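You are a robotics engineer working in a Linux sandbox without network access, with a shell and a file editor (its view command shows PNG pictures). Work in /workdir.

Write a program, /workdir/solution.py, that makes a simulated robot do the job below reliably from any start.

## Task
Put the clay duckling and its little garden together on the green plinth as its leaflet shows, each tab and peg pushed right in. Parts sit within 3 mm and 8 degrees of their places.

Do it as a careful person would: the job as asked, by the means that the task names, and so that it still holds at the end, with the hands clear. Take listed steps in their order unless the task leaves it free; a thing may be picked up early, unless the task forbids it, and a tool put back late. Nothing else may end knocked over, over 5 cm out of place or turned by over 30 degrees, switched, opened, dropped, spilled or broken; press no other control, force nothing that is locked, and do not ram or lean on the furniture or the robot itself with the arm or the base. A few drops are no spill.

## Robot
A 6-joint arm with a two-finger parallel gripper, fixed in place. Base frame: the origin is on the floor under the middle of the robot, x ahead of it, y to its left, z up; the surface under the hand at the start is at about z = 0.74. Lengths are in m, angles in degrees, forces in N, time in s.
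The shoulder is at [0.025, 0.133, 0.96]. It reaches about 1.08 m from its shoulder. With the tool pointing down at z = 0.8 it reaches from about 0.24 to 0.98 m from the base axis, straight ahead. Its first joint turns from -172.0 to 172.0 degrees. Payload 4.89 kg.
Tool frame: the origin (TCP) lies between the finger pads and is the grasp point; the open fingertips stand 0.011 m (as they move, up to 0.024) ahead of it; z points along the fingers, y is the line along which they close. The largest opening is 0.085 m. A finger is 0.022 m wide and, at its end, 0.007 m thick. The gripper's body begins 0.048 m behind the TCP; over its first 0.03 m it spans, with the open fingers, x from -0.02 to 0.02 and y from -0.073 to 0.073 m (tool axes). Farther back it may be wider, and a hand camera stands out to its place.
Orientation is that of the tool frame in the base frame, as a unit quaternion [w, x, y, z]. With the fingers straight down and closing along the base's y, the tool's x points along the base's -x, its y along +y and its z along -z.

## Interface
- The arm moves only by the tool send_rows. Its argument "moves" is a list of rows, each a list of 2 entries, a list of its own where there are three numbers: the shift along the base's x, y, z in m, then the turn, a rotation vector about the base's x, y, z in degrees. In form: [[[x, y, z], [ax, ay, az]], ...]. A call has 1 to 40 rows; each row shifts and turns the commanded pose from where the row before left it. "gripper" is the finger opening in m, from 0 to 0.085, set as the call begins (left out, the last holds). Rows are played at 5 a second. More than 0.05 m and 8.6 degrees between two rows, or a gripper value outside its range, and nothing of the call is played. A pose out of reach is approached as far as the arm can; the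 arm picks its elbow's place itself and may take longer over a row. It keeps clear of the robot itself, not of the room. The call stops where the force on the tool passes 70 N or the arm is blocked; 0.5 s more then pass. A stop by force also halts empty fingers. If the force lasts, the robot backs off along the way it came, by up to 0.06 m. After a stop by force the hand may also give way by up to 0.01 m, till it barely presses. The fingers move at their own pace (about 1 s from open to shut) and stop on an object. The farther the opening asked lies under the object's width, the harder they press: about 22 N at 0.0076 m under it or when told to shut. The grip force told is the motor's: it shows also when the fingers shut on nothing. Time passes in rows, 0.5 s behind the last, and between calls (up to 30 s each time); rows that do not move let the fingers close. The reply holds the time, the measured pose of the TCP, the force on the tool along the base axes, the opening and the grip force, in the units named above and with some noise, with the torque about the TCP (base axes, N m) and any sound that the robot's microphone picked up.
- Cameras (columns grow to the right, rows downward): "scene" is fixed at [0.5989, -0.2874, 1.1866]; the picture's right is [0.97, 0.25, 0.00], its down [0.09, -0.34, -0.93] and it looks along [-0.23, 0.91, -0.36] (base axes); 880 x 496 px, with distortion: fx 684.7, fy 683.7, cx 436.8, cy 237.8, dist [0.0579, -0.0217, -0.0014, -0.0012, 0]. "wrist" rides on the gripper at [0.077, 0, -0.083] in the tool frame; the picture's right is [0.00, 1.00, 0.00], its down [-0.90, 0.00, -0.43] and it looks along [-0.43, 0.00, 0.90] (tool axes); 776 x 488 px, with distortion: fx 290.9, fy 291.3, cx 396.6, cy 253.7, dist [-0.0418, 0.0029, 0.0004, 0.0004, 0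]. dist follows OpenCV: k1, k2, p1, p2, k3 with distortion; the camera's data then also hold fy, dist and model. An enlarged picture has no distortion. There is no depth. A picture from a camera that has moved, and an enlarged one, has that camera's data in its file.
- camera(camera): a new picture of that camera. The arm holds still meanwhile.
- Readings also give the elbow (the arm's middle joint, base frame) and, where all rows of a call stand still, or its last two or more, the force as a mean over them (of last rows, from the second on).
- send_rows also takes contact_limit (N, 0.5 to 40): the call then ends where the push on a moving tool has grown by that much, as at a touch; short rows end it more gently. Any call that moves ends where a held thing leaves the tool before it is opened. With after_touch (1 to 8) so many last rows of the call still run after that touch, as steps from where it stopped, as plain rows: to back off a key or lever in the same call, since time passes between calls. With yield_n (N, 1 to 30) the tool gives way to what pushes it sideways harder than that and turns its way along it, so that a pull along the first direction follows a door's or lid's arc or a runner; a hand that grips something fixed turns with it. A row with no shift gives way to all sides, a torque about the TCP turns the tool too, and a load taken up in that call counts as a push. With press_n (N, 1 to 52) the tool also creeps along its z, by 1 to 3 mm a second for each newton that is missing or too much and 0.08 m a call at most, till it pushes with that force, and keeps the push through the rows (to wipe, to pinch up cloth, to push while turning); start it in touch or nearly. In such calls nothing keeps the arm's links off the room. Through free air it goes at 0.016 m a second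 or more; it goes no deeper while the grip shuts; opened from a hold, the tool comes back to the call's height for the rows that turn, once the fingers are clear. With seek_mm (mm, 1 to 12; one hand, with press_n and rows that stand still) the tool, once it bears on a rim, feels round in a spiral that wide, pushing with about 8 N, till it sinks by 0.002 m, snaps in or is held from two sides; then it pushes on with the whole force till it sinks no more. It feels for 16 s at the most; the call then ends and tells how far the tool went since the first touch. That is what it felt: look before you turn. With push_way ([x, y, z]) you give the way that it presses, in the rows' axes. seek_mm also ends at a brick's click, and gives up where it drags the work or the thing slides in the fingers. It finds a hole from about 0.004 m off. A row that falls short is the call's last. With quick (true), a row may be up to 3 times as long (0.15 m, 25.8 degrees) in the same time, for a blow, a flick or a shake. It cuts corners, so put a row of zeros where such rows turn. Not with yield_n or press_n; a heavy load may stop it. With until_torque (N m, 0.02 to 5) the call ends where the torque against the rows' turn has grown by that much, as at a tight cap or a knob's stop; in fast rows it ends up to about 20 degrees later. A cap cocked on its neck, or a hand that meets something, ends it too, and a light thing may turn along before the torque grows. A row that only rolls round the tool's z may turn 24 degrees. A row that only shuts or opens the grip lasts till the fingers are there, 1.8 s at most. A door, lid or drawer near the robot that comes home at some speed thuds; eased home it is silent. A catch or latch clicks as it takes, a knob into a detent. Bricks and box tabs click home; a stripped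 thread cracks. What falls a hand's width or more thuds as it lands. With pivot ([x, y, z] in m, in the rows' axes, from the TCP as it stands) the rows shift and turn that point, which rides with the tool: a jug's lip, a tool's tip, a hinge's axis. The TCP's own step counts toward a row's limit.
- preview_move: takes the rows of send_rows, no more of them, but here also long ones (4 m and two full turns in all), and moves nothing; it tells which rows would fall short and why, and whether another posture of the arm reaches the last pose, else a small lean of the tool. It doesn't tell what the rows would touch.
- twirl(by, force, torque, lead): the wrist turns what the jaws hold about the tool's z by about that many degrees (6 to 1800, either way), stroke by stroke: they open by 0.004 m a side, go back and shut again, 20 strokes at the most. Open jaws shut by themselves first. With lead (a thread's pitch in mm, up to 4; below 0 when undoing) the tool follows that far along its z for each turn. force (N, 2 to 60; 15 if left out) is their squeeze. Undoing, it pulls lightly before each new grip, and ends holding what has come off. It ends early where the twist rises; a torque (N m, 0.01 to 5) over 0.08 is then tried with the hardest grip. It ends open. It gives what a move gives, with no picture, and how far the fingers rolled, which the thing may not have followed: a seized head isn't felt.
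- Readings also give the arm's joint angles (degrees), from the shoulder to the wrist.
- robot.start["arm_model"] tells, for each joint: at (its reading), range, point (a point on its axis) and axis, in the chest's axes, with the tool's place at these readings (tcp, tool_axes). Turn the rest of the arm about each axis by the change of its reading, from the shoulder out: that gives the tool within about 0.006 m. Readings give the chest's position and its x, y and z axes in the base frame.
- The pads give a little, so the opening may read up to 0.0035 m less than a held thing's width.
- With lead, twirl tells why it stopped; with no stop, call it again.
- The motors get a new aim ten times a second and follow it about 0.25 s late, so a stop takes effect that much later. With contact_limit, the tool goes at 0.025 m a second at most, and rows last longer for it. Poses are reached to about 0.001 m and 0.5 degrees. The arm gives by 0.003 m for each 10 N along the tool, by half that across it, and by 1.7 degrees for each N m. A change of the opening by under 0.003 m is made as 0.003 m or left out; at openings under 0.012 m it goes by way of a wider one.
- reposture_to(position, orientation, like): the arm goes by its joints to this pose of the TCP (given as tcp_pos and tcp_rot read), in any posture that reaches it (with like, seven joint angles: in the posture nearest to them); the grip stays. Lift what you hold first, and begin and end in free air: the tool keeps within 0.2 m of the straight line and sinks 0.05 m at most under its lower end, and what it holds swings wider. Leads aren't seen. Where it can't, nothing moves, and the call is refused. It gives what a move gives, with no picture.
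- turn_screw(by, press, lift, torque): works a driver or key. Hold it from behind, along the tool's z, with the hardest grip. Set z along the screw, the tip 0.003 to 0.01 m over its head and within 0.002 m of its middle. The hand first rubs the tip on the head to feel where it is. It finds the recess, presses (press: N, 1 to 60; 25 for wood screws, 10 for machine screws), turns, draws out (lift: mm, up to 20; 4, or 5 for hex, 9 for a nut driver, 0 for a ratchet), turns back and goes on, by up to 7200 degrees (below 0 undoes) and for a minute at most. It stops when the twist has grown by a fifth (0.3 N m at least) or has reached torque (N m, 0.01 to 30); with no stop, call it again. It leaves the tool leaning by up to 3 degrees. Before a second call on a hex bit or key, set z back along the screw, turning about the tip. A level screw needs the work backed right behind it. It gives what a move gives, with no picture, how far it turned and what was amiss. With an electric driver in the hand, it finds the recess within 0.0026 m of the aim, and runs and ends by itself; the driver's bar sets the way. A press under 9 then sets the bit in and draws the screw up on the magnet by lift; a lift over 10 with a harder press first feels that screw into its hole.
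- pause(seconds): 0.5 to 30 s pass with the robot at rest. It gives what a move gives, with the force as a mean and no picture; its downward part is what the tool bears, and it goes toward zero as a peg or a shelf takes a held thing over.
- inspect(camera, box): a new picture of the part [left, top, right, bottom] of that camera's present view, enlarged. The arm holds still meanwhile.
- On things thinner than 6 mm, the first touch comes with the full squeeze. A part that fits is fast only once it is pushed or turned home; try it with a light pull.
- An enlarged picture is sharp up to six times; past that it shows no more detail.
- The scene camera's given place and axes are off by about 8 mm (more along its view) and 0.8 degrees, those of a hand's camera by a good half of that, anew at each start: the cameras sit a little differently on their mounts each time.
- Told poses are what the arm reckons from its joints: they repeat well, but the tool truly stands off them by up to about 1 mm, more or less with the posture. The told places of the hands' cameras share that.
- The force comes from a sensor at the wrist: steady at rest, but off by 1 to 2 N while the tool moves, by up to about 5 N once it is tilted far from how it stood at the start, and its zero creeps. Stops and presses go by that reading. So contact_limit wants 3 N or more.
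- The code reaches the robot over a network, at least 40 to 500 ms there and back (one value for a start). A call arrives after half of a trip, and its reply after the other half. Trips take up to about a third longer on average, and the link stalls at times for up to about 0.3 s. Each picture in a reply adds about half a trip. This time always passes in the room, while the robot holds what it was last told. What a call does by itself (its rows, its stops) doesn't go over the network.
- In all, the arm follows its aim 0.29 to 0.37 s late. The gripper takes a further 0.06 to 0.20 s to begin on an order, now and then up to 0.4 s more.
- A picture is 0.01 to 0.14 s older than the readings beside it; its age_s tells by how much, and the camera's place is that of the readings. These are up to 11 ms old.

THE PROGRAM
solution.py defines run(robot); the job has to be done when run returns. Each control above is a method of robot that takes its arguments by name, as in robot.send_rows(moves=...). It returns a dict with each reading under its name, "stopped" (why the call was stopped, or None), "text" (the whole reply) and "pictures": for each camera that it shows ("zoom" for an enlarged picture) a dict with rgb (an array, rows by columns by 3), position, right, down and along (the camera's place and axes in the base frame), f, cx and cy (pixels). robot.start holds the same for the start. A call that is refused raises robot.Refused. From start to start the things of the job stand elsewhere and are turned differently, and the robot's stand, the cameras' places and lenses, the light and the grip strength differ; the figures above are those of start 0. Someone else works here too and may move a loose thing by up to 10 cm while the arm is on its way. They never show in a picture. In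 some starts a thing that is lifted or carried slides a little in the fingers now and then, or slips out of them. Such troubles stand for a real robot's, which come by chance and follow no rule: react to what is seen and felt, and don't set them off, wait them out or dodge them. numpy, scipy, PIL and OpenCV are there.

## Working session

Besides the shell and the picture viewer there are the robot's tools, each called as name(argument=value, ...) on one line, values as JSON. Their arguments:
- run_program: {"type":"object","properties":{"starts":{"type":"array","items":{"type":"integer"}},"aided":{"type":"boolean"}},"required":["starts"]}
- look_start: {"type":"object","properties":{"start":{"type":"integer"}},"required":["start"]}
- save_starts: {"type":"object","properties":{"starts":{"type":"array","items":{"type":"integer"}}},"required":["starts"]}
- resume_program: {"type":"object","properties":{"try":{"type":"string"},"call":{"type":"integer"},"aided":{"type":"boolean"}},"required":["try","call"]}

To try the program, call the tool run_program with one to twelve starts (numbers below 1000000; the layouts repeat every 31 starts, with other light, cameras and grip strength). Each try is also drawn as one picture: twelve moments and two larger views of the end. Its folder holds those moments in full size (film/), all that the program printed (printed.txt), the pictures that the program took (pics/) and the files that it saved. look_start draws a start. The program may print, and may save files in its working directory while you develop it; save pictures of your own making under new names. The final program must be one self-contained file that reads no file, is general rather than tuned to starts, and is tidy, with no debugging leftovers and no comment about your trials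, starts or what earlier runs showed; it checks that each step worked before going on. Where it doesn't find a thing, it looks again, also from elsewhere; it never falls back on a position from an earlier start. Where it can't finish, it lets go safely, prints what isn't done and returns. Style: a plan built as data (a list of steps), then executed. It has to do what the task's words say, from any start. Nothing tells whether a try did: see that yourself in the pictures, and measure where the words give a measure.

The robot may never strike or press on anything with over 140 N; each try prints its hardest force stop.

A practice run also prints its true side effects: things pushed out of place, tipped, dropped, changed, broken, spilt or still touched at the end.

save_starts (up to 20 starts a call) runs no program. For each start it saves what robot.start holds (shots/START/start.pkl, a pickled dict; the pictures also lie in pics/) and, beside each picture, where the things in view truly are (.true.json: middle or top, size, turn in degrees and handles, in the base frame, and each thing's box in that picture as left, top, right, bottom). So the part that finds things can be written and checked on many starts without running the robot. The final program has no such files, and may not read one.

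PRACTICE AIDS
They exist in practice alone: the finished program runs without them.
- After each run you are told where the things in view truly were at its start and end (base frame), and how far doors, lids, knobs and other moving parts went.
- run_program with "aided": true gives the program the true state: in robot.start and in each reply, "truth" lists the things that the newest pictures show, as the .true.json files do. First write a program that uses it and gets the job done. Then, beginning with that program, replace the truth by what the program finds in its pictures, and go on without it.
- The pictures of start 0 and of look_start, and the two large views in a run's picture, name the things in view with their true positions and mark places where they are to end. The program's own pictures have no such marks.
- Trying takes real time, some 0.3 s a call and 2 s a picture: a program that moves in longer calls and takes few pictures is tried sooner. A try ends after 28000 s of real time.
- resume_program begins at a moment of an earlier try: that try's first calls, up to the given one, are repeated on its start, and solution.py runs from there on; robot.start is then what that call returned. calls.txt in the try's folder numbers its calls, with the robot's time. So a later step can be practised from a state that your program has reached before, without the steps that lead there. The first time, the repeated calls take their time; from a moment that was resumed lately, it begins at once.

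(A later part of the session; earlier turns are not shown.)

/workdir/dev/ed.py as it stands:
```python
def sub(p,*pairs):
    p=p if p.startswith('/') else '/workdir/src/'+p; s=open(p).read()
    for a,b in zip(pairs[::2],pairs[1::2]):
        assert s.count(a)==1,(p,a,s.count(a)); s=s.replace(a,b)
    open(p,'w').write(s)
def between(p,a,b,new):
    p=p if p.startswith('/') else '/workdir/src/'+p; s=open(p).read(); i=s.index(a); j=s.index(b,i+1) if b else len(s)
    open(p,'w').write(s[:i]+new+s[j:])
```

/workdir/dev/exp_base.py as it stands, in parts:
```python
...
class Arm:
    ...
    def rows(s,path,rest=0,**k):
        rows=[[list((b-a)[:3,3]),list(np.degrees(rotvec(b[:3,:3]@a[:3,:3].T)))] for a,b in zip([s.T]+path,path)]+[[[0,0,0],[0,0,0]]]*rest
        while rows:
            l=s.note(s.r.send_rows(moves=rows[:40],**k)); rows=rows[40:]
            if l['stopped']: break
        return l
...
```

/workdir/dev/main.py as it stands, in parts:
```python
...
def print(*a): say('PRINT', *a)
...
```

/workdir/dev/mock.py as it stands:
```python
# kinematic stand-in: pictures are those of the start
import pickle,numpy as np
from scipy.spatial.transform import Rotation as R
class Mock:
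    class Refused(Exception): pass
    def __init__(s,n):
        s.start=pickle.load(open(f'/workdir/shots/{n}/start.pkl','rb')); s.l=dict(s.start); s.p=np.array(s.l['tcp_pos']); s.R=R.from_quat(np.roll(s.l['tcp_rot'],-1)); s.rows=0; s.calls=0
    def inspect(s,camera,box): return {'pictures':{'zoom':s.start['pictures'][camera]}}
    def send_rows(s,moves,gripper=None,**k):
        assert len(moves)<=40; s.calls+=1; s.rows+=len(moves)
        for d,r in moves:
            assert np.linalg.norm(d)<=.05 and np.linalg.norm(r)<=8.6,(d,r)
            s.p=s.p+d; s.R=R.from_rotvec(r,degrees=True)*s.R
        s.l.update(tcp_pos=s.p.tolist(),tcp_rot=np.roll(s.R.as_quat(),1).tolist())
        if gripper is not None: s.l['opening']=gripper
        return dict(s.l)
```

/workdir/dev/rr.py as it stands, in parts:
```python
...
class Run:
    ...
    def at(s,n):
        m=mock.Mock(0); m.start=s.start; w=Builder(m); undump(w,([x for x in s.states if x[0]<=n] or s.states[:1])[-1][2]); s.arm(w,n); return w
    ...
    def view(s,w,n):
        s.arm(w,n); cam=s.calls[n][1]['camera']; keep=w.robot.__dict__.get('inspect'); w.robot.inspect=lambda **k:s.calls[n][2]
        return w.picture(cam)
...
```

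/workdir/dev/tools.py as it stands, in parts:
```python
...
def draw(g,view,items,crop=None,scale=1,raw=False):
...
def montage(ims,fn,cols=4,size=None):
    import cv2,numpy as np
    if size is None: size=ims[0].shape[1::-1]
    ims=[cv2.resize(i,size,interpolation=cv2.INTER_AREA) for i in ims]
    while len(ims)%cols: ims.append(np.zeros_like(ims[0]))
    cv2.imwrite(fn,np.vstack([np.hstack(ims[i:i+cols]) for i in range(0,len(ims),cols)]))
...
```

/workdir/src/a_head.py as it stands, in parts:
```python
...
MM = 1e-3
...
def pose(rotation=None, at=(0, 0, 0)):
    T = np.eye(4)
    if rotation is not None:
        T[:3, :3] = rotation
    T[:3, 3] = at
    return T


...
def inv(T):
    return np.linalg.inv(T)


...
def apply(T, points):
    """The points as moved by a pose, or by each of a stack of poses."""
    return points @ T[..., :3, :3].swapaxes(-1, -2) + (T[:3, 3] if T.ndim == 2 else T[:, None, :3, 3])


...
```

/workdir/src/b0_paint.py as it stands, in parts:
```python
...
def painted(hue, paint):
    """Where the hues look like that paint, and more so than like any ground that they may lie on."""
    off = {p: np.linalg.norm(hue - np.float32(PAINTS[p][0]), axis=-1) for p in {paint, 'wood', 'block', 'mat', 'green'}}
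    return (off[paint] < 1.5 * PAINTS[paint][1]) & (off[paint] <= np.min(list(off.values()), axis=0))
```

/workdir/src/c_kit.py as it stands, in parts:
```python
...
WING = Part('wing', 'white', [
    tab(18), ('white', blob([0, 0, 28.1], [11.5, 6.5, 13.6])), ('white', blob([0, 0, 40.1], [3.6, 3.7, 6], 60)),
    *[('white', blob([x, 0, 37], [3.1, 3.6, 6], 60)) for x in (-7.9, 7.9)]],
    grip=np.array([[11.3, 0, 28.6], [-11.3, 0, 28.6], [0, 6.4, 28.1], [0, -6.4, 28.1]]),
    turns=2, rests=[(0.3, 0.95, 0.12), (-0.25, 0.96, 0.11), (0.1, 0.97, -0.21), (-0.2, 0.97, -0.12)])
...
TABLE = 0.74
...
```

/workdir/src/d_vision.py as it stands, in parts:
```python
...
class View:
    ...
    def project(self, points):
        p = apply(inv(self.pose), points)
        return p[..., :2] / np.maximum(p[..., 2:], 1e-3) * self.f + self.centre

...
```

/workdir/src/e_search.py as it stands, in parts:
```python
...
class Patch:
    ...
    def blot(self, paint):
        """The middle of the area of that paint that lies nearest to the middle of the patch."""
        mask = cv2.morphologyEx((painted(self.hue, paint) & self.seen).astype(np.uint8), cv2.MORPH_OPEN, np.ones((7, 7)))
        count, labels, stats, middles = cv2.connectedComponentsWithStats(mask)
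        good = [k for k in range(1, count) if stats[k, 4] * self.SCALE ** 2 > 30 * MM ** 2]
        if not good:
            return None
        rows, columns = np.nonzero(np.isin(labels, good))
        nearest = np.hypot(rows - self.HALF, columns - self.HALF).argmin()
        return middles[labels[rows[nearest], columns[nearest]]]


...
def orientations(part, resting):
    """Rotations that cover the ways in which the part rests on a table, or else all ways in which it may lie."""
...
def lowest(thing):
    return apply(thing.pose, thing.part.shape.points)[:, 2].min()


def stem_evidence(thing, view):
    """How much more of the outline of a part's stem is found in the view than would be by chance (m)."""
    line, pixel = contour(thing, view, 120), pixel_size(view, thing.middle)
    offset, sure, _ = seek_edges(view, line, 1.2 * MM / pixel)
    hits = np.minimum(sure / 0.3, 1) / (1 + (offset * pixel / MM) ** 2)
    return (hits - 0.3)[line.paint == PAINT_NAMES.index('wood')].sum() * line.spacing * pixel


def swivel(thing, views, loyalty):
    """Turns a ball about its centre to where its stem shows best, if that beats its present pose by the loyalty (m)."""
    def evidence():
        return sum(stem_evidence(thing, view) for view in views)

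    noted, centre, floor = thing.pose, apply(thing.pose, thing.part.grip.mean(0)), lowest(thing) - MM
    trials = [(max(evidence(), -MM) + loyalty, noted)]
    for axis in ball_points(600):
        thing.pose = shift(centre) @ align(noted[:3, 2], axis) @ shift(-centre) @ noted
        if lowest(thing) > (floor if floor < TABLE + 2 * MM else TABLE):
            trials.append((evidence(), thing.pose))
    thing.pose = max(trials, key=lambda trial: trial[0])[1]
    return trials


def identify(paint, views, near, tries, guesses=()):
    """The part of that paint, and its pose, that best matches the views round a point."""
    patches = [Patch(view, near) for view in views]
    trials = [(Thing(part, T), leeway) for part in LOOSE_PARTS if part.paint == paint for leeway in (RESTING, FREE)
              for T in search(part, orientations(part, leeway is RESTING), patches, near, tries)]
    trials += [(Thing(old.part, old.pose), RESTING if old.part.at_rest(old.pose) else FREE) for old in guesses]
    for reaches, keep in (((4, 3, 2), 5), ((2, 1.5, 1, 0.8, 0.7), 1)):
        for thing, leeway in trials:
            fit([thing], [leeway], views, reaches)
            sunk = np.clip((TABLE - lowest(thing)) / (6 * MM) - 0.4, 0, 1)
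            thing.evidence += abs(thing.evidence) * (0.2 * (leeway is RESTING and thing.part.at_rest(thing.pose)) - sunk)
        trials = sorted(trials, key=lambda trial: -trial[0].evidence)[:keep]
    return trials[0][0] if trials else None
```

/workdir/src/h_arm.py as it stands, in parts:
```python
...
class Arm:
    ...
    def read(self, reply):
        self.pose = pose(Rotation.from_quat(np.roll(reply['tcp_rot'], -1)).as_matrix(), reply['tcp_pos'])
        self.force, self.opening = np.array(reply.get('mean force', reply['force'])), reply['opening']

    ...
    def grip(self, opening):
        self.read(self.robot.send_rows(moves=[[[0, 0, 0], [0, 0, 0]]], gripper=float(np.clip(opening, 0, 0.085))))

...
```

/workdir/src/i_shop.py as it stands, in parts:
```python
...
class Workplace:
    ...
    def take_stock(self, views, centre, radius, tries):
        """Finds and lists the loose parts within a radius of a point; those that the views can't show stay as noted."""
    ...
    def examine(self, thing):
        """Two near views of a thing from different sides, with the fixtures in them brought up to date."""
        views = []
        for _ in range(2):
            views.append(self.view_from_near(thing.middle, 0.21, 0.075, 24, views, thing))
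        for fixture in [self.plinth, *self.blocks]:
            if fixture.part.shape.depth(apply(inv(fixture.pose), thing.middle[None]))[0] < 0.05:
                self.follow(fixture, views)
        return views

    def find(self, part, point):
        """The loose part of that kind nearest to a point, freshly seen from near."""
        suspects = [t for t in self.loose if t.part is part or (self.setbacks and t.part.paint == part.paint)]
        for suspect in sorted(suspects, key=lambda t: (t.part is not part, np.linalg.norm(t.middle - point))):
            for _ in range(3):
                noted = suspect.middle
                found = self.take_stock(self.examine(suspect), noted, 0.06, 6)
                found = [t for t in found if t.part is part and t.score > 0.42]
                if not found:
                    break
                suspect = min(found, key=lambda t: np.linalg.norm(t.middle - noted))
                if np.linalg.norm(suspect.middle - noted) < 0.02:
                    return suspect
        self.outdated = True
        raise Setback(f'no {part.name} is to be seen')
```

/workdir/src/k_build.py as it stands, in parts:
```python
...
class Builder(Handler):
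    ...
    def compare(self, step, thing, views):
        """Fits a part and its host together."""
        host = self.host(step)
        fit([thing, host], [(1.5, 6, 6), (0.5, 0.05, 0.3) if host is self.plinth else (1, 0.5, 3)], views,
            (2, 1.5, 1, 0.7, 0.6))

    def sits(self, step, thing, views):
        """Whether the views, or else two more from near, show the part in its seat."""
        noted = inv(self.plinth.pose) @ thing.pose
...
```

View /tmp/a.png

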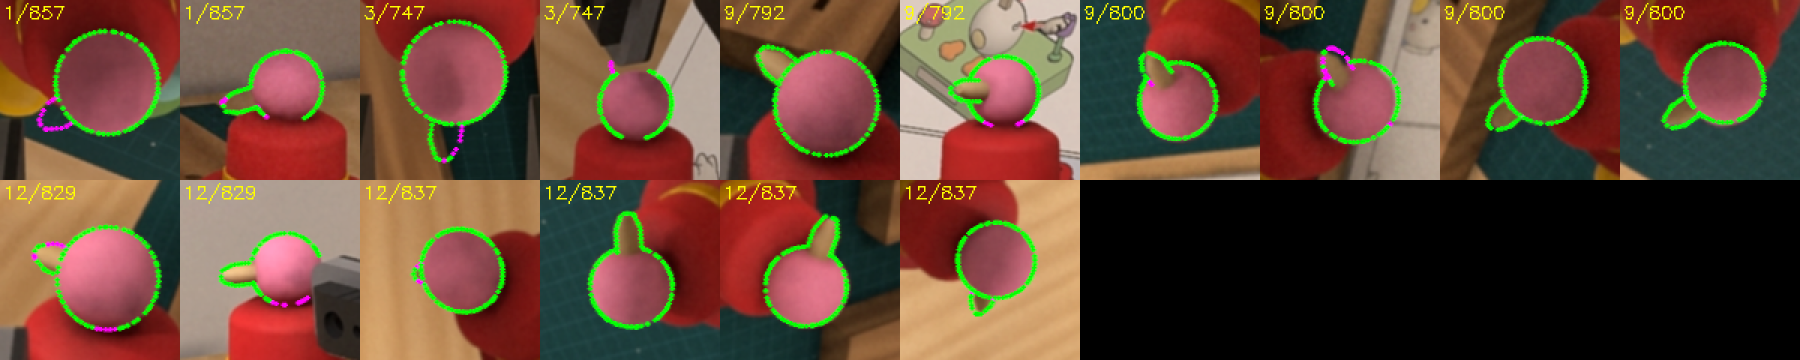

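```bash
cd /workdir && cat > /tmp/e.py <<'E'
exec(open('/workdir/dev/ed.py').read())
between('e_search.py','def swivel(','def identify(','''def swivel(thing, views, loyalty):
    """Turns a ball about its centre to where its stem shows best, if that beats its present pose by the loyalty (m)."""
    def evidence():
        return sum(stem_evidence(thing, view) for view in views)

    core = thing.part.grip.mean(0)
    centre, trials = apply(thing.pose, core), [(max(evidence(), -MM) + loyalty, thing.pose)]
    for R in orientations(thing.part, lowest(thing) < TABLE + 4 * MM):
        thing.pose = pose(R, centre - R @ core)
        if lowest(thing) > TABLE - 4 * MM:
            trials.append((evidence(), thing.pose))
    thing.pose = max(trials, key=lambda trial: trial[0])[1]


''')
sub('i_shop.py','''        """Two near views of a thing from different sides, with the fixtures in them brought up to date."""
        views = []
        for _ in range(2):''','''        """Near views of a thing from different sides, with the fixtures in them brought up to date."""
        views = []
        for _ in range(4 if thing.part.ball else 2):''',
'''                found = self.take_stock(self.examine(suspect), noted, 0.06, 6)
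                found = [t for t in found if t.part is part and t.score > 0.42]
''','''                views = self.examine(suspect)
                found = [t for t in self.take_stock(views, noted, 0.06, 6) if t.part is part and t.score > 0.42]
''','''< 0.02:
                    return suspect''','''< 0.02:
                    if part.ball:
                        swivel(suspect, views, 2 * MM)
                    return suspect''')
sub('k_build.py','''            (2, 1.5, 1, 0.7, 0.6))
''','''            (2, 1.5, 1, 0.7, 0.6))
        if thing.part.ball:
            swivel(thing, views, 5 * MM)
''')
E
python3 /tmp/e.py; cat > /tmp/b3.py <<'E'
exec(open('/workdir/dev/rr.py').read())
R=Run('017_start5'); out=[]
for n in (492,532,552,572):
    w=R.at(n-1); M=w.mat.pose
    vs=[R.view(w,k) for k in (n-2,n)]
    c=apply(M,np.array([-.329,-.186,.006]))
    print(n,[(t.part.name,round(t.score,2),apply(inv(M),t.middle)*1000) for t in w.loose if np.linalg.norm(t.middle-c)<.07])
    f=w.take_stock(vs,c,.06,6); print('  ->',[(t.part.name,round(t.score,2),apply(inv(M),t.middle)*1000) for t in f])
    for v in vs:
        im=draw(g,v,f); m=painted(v.hue,'white')&v.ground; im2=im.copy(); im2[m]=(0,255,255); im2[~v.ground]//=2
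        p=v.project(c).astype(int)
        for i in (im,im2): out.append(cv2.copyMakeBorder(i,130,130,130,130,0)[p[1]:p[1]+260,p[0]:p[0]+260].copy())
montage(out,'/tmp/a.png',8,(240,240))
E
python3 /tmp/b3.py
```

```text
492 [('wing', np.float64(0.74), array([-300.87, -186.31,    7.19]))]
  -> []
532 [('wing', np.float64(0.62), array([-303.46, -192.19,    5.38]))]
  -> []
552 []
  -> []
572 []
  -> []Traceback (most recent call last):
  File "/tmp/b3.py", line 13, in <module>
    montage(out,'/tmp/a.png',8,(240,240))
    ~~~~~~~^^^^^^^^^^^^^^^^^^^^^^^^^^^^^^
  File "/workdir/dev/tools.py", line 19, in montage
    ims=[cv2.resize(i,size,interpolation=cv2.INTER_AREA) for i in ims]
         ~~~~~~~~~~^^^^^^^^^^^^^^^^^^^^^^^^^^^^^^^^^^^^^
cv2.error: OpenCV(4.12.0) /io/opencv/modules/imgproc/src/resize.cpp:4208: error: (-215:Assertion failed) !ssize.empty() in function 'resize'
```

View /tmp/a.png

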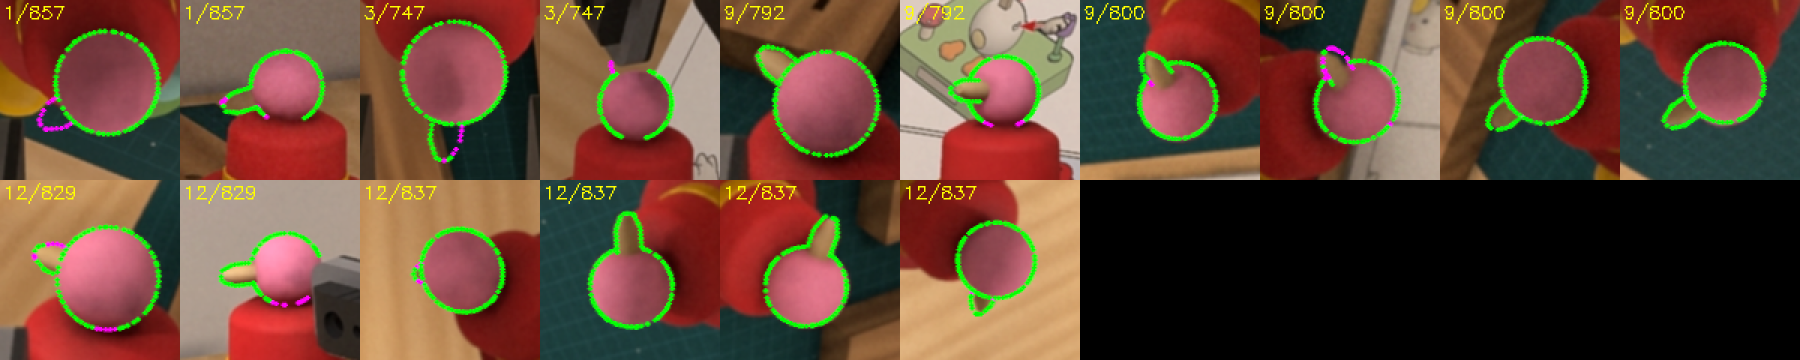

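```bash
cd /workdir && sed -i 's/p=v.project(c).astype(int)/p=np.clip(v.project(c),0,v.size-1).astype(int)/; s/for n in (492,532,552,572)/for n in (442,492,532,592)/' /tmp/b3.py && python3 /tmp/b3.py
```

```text
442 [('wing', np.float64(0.79), array([-300.36, -186.81,    6.91]))]
  -> [('wing', np.float64(0.74), array([-325.87, -186.32,    7.19]))]
492 [('wing', np.float64(0.74), array([-300.87, -186.31,    7.19]))]
  -> []
532 [('wing', np.float64(0.62), array([-303.46, -192.19,    5.38]))]
  -> []
592 [('tail', np.float64(0.29), array([-323.06, -175.5 ,    5.89]))]
  -> [('wing', np.float64(0.7), array([-329.26, -186.59,    5.66]))]
```

View /tmp/a.png

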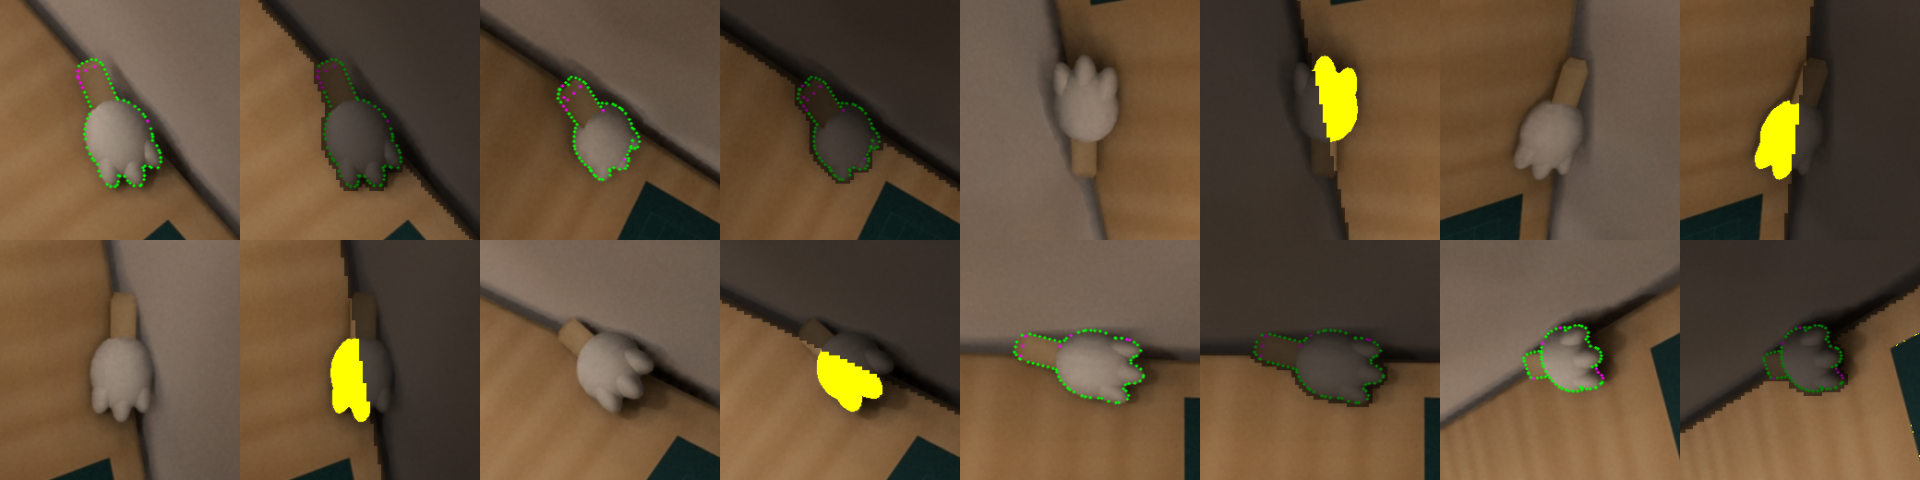

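```bash
cd /workdir && cat > /tmp/e.py <<'E'
exec(open('/workdir/dev/ed.py').read())
sub('e_search.py','''        """The middle of the area of that paint that lies nearest to the middle of the patch."""''',
'''        """The middle of the nearest area of that paint; if that is cut off, it is taken to go on beyond the cut."""''',
'''        return middles[labels[rows[nearest], columns[nearest]]]
''','''        k = labels[rows[nearest], columns[nearest]]
        border = (cv2.dilate(np.uint8(labels == k), np.ones((7, 7))) > 0) & (labels != k)
        cut = np.argwhere(border & ~self.seen)[:, ::-1] - middles[k]
        return middles[k] + cut.sum(0) / max(len(cut), 1) * min(len(cut) / border.sum() / 0.39, 1) ** 4
''')
E
python3 /tmp/e.py; python3 /tmp/b3.py; cat > /tmp/b4.py <<'E'
exec(open('/workdir/dev/rr.py').read())
R=Run('017_start5'); out=[]
for n in [s[0] for s in R.states if s[1]=='survey'][:8]:
    w=R.at(n); M=w.mat.pose; w.loose=[]
    vs=[R.view(w,k) for k in (range(n-10,n+1,2) if n>100 else range(6,17,2))]
    c=apply(M,np.array([-.329,-.186,.006]))
    f=w.take_stock(vs,c,.04,4); print(n,[(t.part.name,round(t.score,2),apply(inv(M),t.middle)*1000) for t in f])
E
python3 /tmp/b4.py
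```

```text
442 [('wing', np.float64(0.79), array([-300.36, -186.81,    6.91]))]
  -> []
492 [('wing', np.float64(0.74), array([-300.87, -186.31,    7.19]))]
  -> [('wing', np.float64(0.6), array([-327.61, -185.71,    5.42]))]
532 [('wing', np.float64(0.62), array([-303.46, -192.19,    5.38]))]
  -> [('wing', np.float64(0.7), array([-329.67, -186.77,    5.54]))]
592 [('tail', np.float64(0.29), array([-323.06, -175.5 ,    5.89]))]
  -> [('wing', np.float64(0.7), array([-329.26, -186.58,    5.67]))]
26 [('wing', np.float64(0.3), array([-321.95, -172.19,    5.24])), ('egg', np.float64(0.78), array([-298.48, -196.51,   20.29]))]
544 [('wing', np.float64(0.3), array([-321.59, -172.91,    6.9 ]))]
564 [('tail', np.float64(0.3), array([-323.64, -180.48,    4.33]))]
584 [('tail', np.float64(0.27), array([-323.74, -185.27,    5.76]))]
646 [('wing', np.float64(0.43), array([-328.66, -190.71,    4.08]))]
713 [('wing', np.float64(0.55), array([-328.32, -190.5 ,    6.19]))]
733 [('wing', np.float64(0.39), array([-326.38, -190.74,   11.22]))]
753 [('wing', np.float64(0.3), array([-328.95, -191.7 ,    1.78]))]
```

```bash
cd /workdir && cat > /tmp/b5.py <<'E'
exec(open('/workdir/dev/rr.py').read())
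import re
R=Run('017_start5'); txt=open('/workdir/runs/017_start5/log.txt').read()
w=R.at(592); M=w.mat.pose; c=apply(M,np.array([-.328,-.186,.006]))
ks=[k for k in sorted(R.calls) if k>390 and R.calls[k][0]=='inspect' and R.calls[k-2][0]=='inspect' and all(abs(np.linalg.norm(np.array(R.calls[j][2]['pictures']['zoom']['position'])-c)-.21)<.012 for j in (k,k-2))]
res={6:[],12:[],20:[]}; tm={k:0 for k in res}
for n in ks:
    for tries in res:
        w=R.at(n-1); w.loose=[t for t in w.loose if np.linalg.norm(t.middle-c)>.06]
        vs=[R.view(w,k) for k in (n-2,n)]; t0=time.time()
        f=w.take_stock(vs,c,.03,tries); tm[tries]+=time.time()-t0; res[tries].append(max([t.score for t in f if t.part is WING],default=0))
print(ks)
for k in res: print(k,np.array(res[k]),tm[k]/len(ks))
E
python3 /tmp/b5.py
```

```text
[395, 440, 442, 492, 532, 592, 630, 654, 697, 741, 798, 858, 918]
6 [0.79 0.   0.   0.6  0.7  0.7  0.66 0.72 0.7  0.73 0.67 0.69 0.69] 1.5105996498694787
12 [0.79 0.   0.   0.6  0.7  0.7  0.66 0.72 0.7  0.73 0.67 0.69 0.69] 2.293121576309204
20 [0.79 0.76 0.74 0.6  0.7  0.7  0.66 0.72 0.7  0.73 0.67 0.69 0.69] 3.2535024606264553
```

```bash
cd /workdir && wc -l src/*.py && cat dev/cfg.py && cat dev/build.py && cat src/i_shop.py
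```

```text
   102 src/a_head.py
    34 src/b0_paint.py
   134 src/b_shape.py
   199 src/c_kit.py
   166 src/d_vision.py
   189 src/e_search.py
    91 src/f_kin.py
    85 src/g_room.py
   114 src/h_arm.py
   320 src/i_shop.py
   139 src/j_grasp.py
   471 src/k_build.py
  2044 total

import sys,glob,os
# build.py [extra files...] : concatenates src/*.py (up to the given prefix with -u X) and extras into solution.py
a=sys.argv[1:]; upto='~'
if a and a[0]=='-u': upto=a[1]+'~'; a=a[2:]
fs=[f for f in sorted(glob.glob('/workdir/src/*.py')) if os.path.basename(f)<upto]+a
open('/workdir/solution.py','w').write(''.join(open(f).read() for f in fs))


# ---------------------------------------------------------------- the workplace as the robot knows it

def gaze(target, directions, distance, rights):
    """Tool poses whose camera sees the target from those directions, a little above the fingers."""
    own = frames(Y, LENS[:3, :3] @ [0, -0.18, 1], LENS[:3, 3])
    return frames(rights, -directions, target + directions * distance) @ inv(own)


class Workplace:
    """Keeps track of where everything is, moves the arm through it and looks at it.

    The hold is the held part's pose in the tool frame; done has the part of each finished step by the step's name.
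    The more setbacks there have been in a step, the more the places to look from are varied.
    """
    SURVEY = [(0.26, -0.17), (0.26, 0.09), (0.02, 0.09), (-0.21, 0.11), (-0.21, -0.16), (0.02, -0.17)]
    HUB = np.array([0.08, -0.28, 0])

    def __init__(self, robot):
        self.robot, self.arm = robot, Arm(robot)
        self.mounts, self.gains = {'wrist': np.eye(4), 'scene': np.eye(4)}, {'wrist': 1.0, 'scene': 1.0}
        self.scene_pose = View(robot.start['pictures']['scene']).told
        self.mat = self.leaflet = self.plinth = self.held = self.hold = None
        self.blocks, self.loose, self.done = [], [], {}
        self.calibrated, self.outdated, self.setbacks = False, True, 0
        self.chance = np.random.default_rng(0)

    @property
    def built(self):
        return list(self.done.values())

    def carried(self):
        """The held part, where it is now."""
        self.held.pose = self.arm.pose @ self.hold
        return self.held

    # ------------------------------------------------------------ moving

    def obstacles(self, but=()):
        boxes = [(self.mat.pose, *corners) for corners in FURNITURE]
        balls = [rim(*box, 0.015) for box in [(T, [low[0], low[1], 0], high * [0.6, 1, 1]) for T, low, high in boxes[2:4]]]
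        if self.plinth is None:
            boxes += [(self.mat.pose, np.array([-1, -0.35, -1]), np.array([1, 1, 0.13])),
                      (self.mat.pose, np.array([-0.25, 0.2, -1]), np.array([1, 1, 0.28]))]
            return Obstacles(TABLE, boxes, balls)
        sheet = (self.leaflet.pose, np.array([-0.212, -0.003, -0.01]), np.array([0.212, 0.12, 0.303]))
        slabs = [(t.pose, t.part.shape.corners[0].min(0), t.part.shape.corners[0].max(0) - BRUSH * Z)
                 for t in [self.plinth, *self.blocks]]
        post = np.array([[x, 10, z, 4.6] for x in (-2.2, 2.2) for z in range(24, POST_TOP - 1, 5)]) * MM
        balls += [rim(sheet[0] @ turn(X, 90), [-0.212, -0.01, -0.1], [0.212, 0.303, 0.003], 0.012)]
        balls += [rim(*slab, 0.006) for slab in slabs] + [moved(post, self.plinth.pose)]
        balls += [moved(t.part.beads + [0, 0, 0, 0 if t.near else MM], t.pose)
                  for t in self.built + self.loose if t not in but]
        return Obstacles(TABLE - BRUSH, boxes + [sheet] + slabs, balls)

    def held_beads(self):
        return None if self.held is None else moved(self.held.part.beads, self.hold)

    def go(self, T, opening=None):
        """Takes the tool to a pose by a free path, with the fingers set on the way."""
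        widest = max(self.arm.opening, opening or 0)
        path = route(self.arm.aim, T, self.obstacles(), apply(self.mat.pose, self.HUB), widest, self.held_beads())
        if path is None:
            raise Setback('there is no free path')
        self.arm.play(path, **({} if opening is None else {'gripper': opening}))

    # ------------------------------------------------------------ looking

    def hand(self):
        opening = self.arm.opening
        pieces = [*corners(hand_boxes(opening - 1.5 * MM, fingertip(opening) + MM)) / MM,
                  prism((80, 80, -330), (80, 80, -95))]
        return Thing(Part('hand', 'dark', [('dark', piece) for piece in pieces]), self.arm.pose)

    def picture(self, camera, point=None, half=None):
        """A new view; given a point, enlarged to show half a picture's height (m) round it."""
        start = self.robot.start['pictures'][camera]
        size = np.array(start['rgb'].shape[1::-1])
        low, high = np.zeros(2), size
        if point is not None:
            told = self.arm.pose @ LENS if camera == 'wrist' else self.scene_pose
            local = apply(inv(told @ self.mounts[camera]), point)
            extent = np.clip(half / local[2] * start['f'] * size / size[1], size / 14, size / 2)
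            middle = np.clip(local[:2] / local[2] * start['f'] + [start['cx'], start['cy']], extent, size - extent)
            low, high = middle - extent, middle + extent
        box = np.clip([low, high], 0, size).round(1).ravel().tolist()
        picture = self.robot.inspect(camera=camera, box=box)['pictures']['zoom']
        view = View(picture, self.mounts[camera], self.gains[camera], (0.3 if camera == 'wrist' else 0.8) * MM)
        view.hand = self.hand()
        if self.held is not None:
            self.carried()
        self.screen([view])
        return view

    def screen(self, views):
        """Tells the views what may hide things, and which of their pixels show open ground."""
        fixed = [t for t in [self.leaflet, self.plinth, *self.blocks, self.held] if t is not None]
        for view in views:
            view.screens = [view.hand, *fixed, *self.built, *self.loose]
            if self.leaflet is not None:
                pixels = np.stack(np.meshgrid(*[np.arange(1.5, n, 4) for n in view.size]), -1)
                floor = view.on_level(pixels, TABLE).reshape(-1, 3)
                free = box_gap(apply(inv(self.mat.pose), floor), *WORK_AREA) < 0
                for thing in [view.hand, self.leaflet, *self.built, *self.loose]:
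                    free[free] = ~thing.hides(view.eye, floor[free])
                free = cv2.erode(free.reshape(pixels.shape[:2]).astype(np.uint8), np.ones((3, 3)))
                view.ground = cv2.resize(free, tuple(view.size), interpolation=cv2.INTER_NEAREST) > 0

    def view_from_near(self, target, distance, half=None, tilt=20, others=(), but=None, turned=False):
        """Goes where the hand's camera sees the target well and unlike the other views, and takes a picture."""
        tilts, azimuths, rolls = np.reshape(np.meshgrid([1, 12, 24, 36, 48], range(0, 360, 24), range(0, 360, 24)), (3, -1))
        directions = heading(azimuths) * np.sin(np.radians(tilts))[:, None] + np.outer(np.cos(np.radians(tilts)), Z)
        T = gaze(target, directions, distance, heading(rolls))
        q = joints_for(T)
        gap = self.obstacles().gap(T, 0.085, held=self.held_beads())
        cost = abs(tilts - tilt) / 40 + np.nan_to_num(abs(q - joints_for(self.arm.aim)).max(1)) / 200
        cost += np.where((gap > 12 * MM) & (spare_range(q) > 4), 0, 100) + np.maximum(1 - spare_range(q) / 15, 0)
        cost += self.chance.random(len(T)) * min(self.setbacks, 5) * 0.4
        for view in others:
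            cost += 2.5 * np.maximum(1 - np.degrees(np.arccos(directions @ unit(view.eye - target) * 0.999)) / 48, 0)
            cost += turned * np.maximum(T[:, :3, 1] @ view.pose[:3, 0], 0) * 3
        if self.plinth is not None:
            ring = target + 12 * MM * np.vstack([heading(np.arange(0, 360, 60)), 0 * Z])
            for direction in np.unique(directions, axis=0):
                eye = target + distance * direction
                behind = ring - np.outer((ring[:, 2] - TABLE) / direction[2], direction) + 8 * MM * (ring - target) / 0.012
                bad = self.leaflet.hides(eye, behind) | (box_gap(apply(inv(self.mat.pose), behind), *WORK_AREA) > 0)
                hidden = np.any([t.hides(eye, ring) for t in [self.leaflet, self.plinth, *self.blocks, *self.built,
                                                             *self.loose] if t is not but], axis=0)
                cost[(directions == direction).all(1)] += 2 * hidden.mean() + 1.5 * bad.mean()
        if cost.min() >= 100:
            raise Setback('no place to look from')
        self.go(T[cost.argmin()], None if self.held else 0.085)
        return self.picture('wrist', None if half is None else target, half)

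    def find_mat(self):
        """Finds the mat from where the arm stands, then again from above it."""
        def seen_in(views, cell):
            mat = locate(MAT, views, np.zeros(3), 1.3, cell)
            if mat.score > 0.12:
                self.mat = Thing(MAT, mat.pose @ turn(Z, 180 * (mat.pose[:3, 1] @ mat.pose[:3, 3] < 0)))
            return mat.score > 0.12

        for _ in range(4):
            if seen_in([self.picture('scene'), self.picture('wrist')], 8 * MM):
                above = [self.view_from_near(apply(self.mat.pose, np.array([0.05, -0.05, 0])), 0.44, tilt=0)]
                self.balance('wrist', above)
                if seen_in(above, 6 * MM):
                    return fit([self.mat], [UPRIGHT], above, (20, 12, 8, 5, 3))
            else:
                at = self.arm.aim[:3, 3]
                self.arm.line(shift(0.04 * Z - 0.15 * at * [1, 1, 0]) @ turn(Z, 20, at) @ self.arm.aim)
        raise Setback('the mat is not to be seen')

    def balance(self, camera, views):
        """Sets a camera's colours by the bare wood in front of the mat."""
        wood = apply(self.mat.pose, np.array([[x, y, 0] for x in np.arange(-0.28, 0.5, 0.02) for y in (-0.2, -0.26, -0.32)]))
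        samples = np.vstack([view.colours(view.project(wood)[None])[0][view.shows(view.project(wood))] for view in views])
        samples = samples[likeness(hue_of(samples), PAINT_NAMES.index('wood')) > 0.3]
        if len(samples) > 20:
            gain = np.float32([147, 111, 73]) / np.median(samples / samples.sum(1)[:, None], 0) / np.median(samples.sum(1))
            self.gains[camera] *= gain
            for view in views:
                view.rgb *= gain

    def find_fixtures(self, views):
        """Finds the mat, the leaflet, the blocks and the plinth."""
        fit([self.mat], [UPRIGHT], views, (30, 20, 10, 5, 3, 2))
        guesses = [Thing(LEAFLET, self.mat.pose @ shift([x, 0.165, 0]) @ LEAN) for x in np.arange(-0.02, 0.24, 0.03)]
        for guess in guesses:
            fit([guess], [(30, 2, 2)], views[:4], (20, 14, 9, 5, 3))
        self.leaflet = max(guesses, key=lambda guess: guess.score)
        self.screen(views)
        blocks = [locate(block, views, self.mat.middle - 0.1 * self.mat.pose[:3, 0], 0.36, 4 * MM) for block in BLOCKS]
        self.blocks = blocks
        plinth = locate(PLINTH, views, self.mat.middle, 0.4, 4 * MM)
        guesses = [Thing(PLINTH, plinth.pose @ turn(Z, a)) for a in (0, 180)]
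        if BODY.name in self.done:
            guesses = [min(guesses, key=lambda guess: turn_between(guess.pose, self.plinth.pose))]
        for view in views:
            view.screens = [view.hand, self.leaflet]
        for guess in blocks + guesses:
            fit([guess], [UPRIGHT], views, (8, 5, 3, 2, 1.5))
        plinth = max(guesses, key=lambda guess: guess.score)
        if plinth.score < 0.3:
            raise Setback('the plinth is not to be seen')
        self.plinth = self.plinth or plinth
        self.move(self.plinth, plinth.pose)
        self.screen(views)

    def move(self, fixture, T):
        """Notes a new pose of a block, or of the plinth with all that is built on it."""
        change = T @ inv(fixture.pose)
        for thing in [fixture, *self.built] if fixture is self.plinth else [fixture]:
            thing.pose = change @ thing.pose

    def follow(self, fixture, views):
        """Brings the pose of the plinth or a block up to date; tells whether the views show it near where it was."""
        noted, trials = fixture.pose, []
        starts = [(0 * X, (1.5, 0.05, 1), ())] + [(way, (6, 0.05, 4), (8, 6)) for way in (X, -X, Y, -Y)]
        for way, leeway, farther in starts:
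            fixture.pose = noted @ shift(6 * MM * way)
            fit([fixture], [leeway], views, (*farther, 4, 3, 2, 1.2, 0.8))
            trials.append((fixture.score * (0.9 if farther else 1), fixture.pose))
            if trials[0][0] > 0.7:
                break
        fixture.pose, (fixture.score, found) = noted, max(trials, key=lambda trial: trial[0])
        if fixture.score > 0.5:
            self.move(fixture, found)
        return fixture.score > 0.5

    def calibrate(self, views):
        """Corrects the mounts of both cameras against the plinth and the other fixtures."""
        near = []
        for _ in range(4):
            near.append(self.view_from_near(self.plinth.middle - 0.03 * Z, 0.3, 0.1, 30, near, self.plinth, True))
        fixtures = [self.plinth, self.mat, *self.blocks]
        fit(fixtures, [(10, 0.1, 2)] * len(fixtures), views + near, (10, 7, 5, 3, 2, 1.5, 1, 0.8), mount=(6, 0.6, 0.6))
        self.mounts['wrist'] = near[0].mount
        scene = [self.picture('scene')]
        self.balance('scene', scene)
        fit([self.mat], [STILL], scene, (45, 35, 25, 18, 12, 8), mount=(10, 0.8, 0.8))
        self.mounts['scene'] = scene[0].mount
        scene.append(self.picture('scene', self.plinth.middle, 0.1))
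        fit(fixtures, [STILL] * len(fixtures), scene, (10, 7, 5, 3, 2, 1.5, 1), mount=(8, 0.5, 0.5))
        self.mounts['scene'] = scene[0].mount

    def survey(self):
        """Looks over the whole table from above and notes everything on it anew."""
        if not self.calibrated:
            self.find_mat()
        places = np.pad(self.SURVEY + self.chance.uniform(-0.015, 0.015, (6, 2)) * min(self.setbacks, 4), ((0, 0), (0, 1)))
        views = [self.view_from_near(place, 0.36, tilt=0) for place in apply(self.mat.pose, places)]
        self.loose = []
        if not self.calibrated:
            self.balance('wrist', views)
        self.find_fixtures(views)
        if not self.calibrated:
            self.take_stock(views, self.mat.middle, 1.0, 2)
            self.calibrate(views)
            self.calibrated, self.loose = True, []
        self.take_stock(views, self.mat.middle, 1.0, 4)
        self.outdated = False

    def take_stock(self, views, centre, radius, tries):
        """Finds and lists the loose parts within a radius of a point; those that the views can't show stay as noted."""
        def showing(point):
            usable = [v for v in views if v.shows(v.project(point), 12) and not v.screened(point[None])[0]]
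            return sorted(usable, key=lambda v: np.linalg.norm((v.eye - point)[:2]))[:3]

        def landing(view, pixel):
            low, high = (view.on_level(pixel, TABLE + height) for height in (14 * MM, 33 * MM))
            return high if any(t.hides(view.eye, low[None])[0] for t in [self.plinth, *self.blocks]) else low

        def add(paint, point, guesses=()):
            seen = showing(point)
            thing = identify(paint, seen, point, tries, guesses) if seen else None
            if thing is None:
                return
            thing.near = len(seen) > 1 and max(pixel_size(v, point) for v in seen) < 0.5 * MM
            if thing.score > (0.3 if thing.near else 0.2) and not any(
                    other.part.shape.depth(apply(inv(other.pose), thing.middle[None]))[0] < 0
                    for other in self.loose + self.built):
                found.append(thing)
                self.loose.append(thing)
                self.screen(views)

        former, found = [t for t in self.loose if np.linalg.norm((t.middle - centre)[:2]) < radius], []
        self.loose = [t for t in self.loose if t not in former]
        self.screen(views)
        for thing in sorted(former, key=lambda t: -t.part.shape.radius):
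            if len(showing(thing.middle)) < 2:
                self.loose.append(thing)
                self.screen(views)
            else:
                add(thing.part.paint, thing.middle, [thing])
        for paint in dict.fromkeys(part.paint for part in sorted(LOOSE_PARTS, key=lambda p: -p.shape.radius)):
            tried = []
            while True:
                spots = [(area * pixel_size(view, point) ** 2 * view.rays(at)[2] ** 2, point) for view in views
                         for at, area in blots(view, paint) for point in [landing(view, at)]
                         if np.linalg.norm((point - centre)[:2]) < radius
                         and all(np.linalg.norm(point - other) > 8 * MM for other in tried)]
                if not spots:
                    break
                tried.append(max(spots, key=lambda spot: spot[0])[1])
                add(paint, tried[-1])
            due = sum(step.part.paint == paint and step.name not in self.done for step in PLAN)
            surplus = sorted((t for t in self.loose if t.part.paint == paint), key=lambda t: -t.score)[due:]
            self.loose = [t for t in self.loose if t not in surplus or t.score > 0.45]
        return [t for t in found if t in self.loose]

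    def examine(self, thing):
        """Near views of a thing from different sides, with the fixtures in them brought up to date."""
        views = []
        for _ in range(4 if thing.part.ball else 2):
            views.append(self.view_from_near(thing.middle, 0.21, 0.075, 24, views, thing))
        for fixture in [self.plinth, *self.blocks]:
            if fixture.part.shape.depth(apply(inv(fixture.pose), thing.middle[None]))[0] < 0.05:
                self.follow(fixture, views)
        return views

    def find(self, part, point):
        """The loose part of that kind nearest to a point, freshly seen from near."""
        suspects = [t for t in self.loose if t.part is part or (self.setbacks and t.part.paint == part.paint)]
        for suspect in sorted(suspects, key=lambda t: (t.part is not part, np.linalg.norm(t.middle - point))):
            for _ in range(3):
                noted = suspect.middle
                views = self.examine(suspect)
                found = [t for t in self.take_stock(views, noted, 0.06, 6) if t.part is part and t.score > 0.42]
                if not found:
                    break
                suspect = min(found, key=lambda t: np.linalg.norm(t.middle - noted))
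                if np.linalg.norm(suspect.middle - noted) < 0.02:
                    if part.ball:
                        swivel(suspect, views, 2 * MM)
                    return suspect
        self.outdated = True
        raise Setback(f'no {part.name} is to be seen')
```

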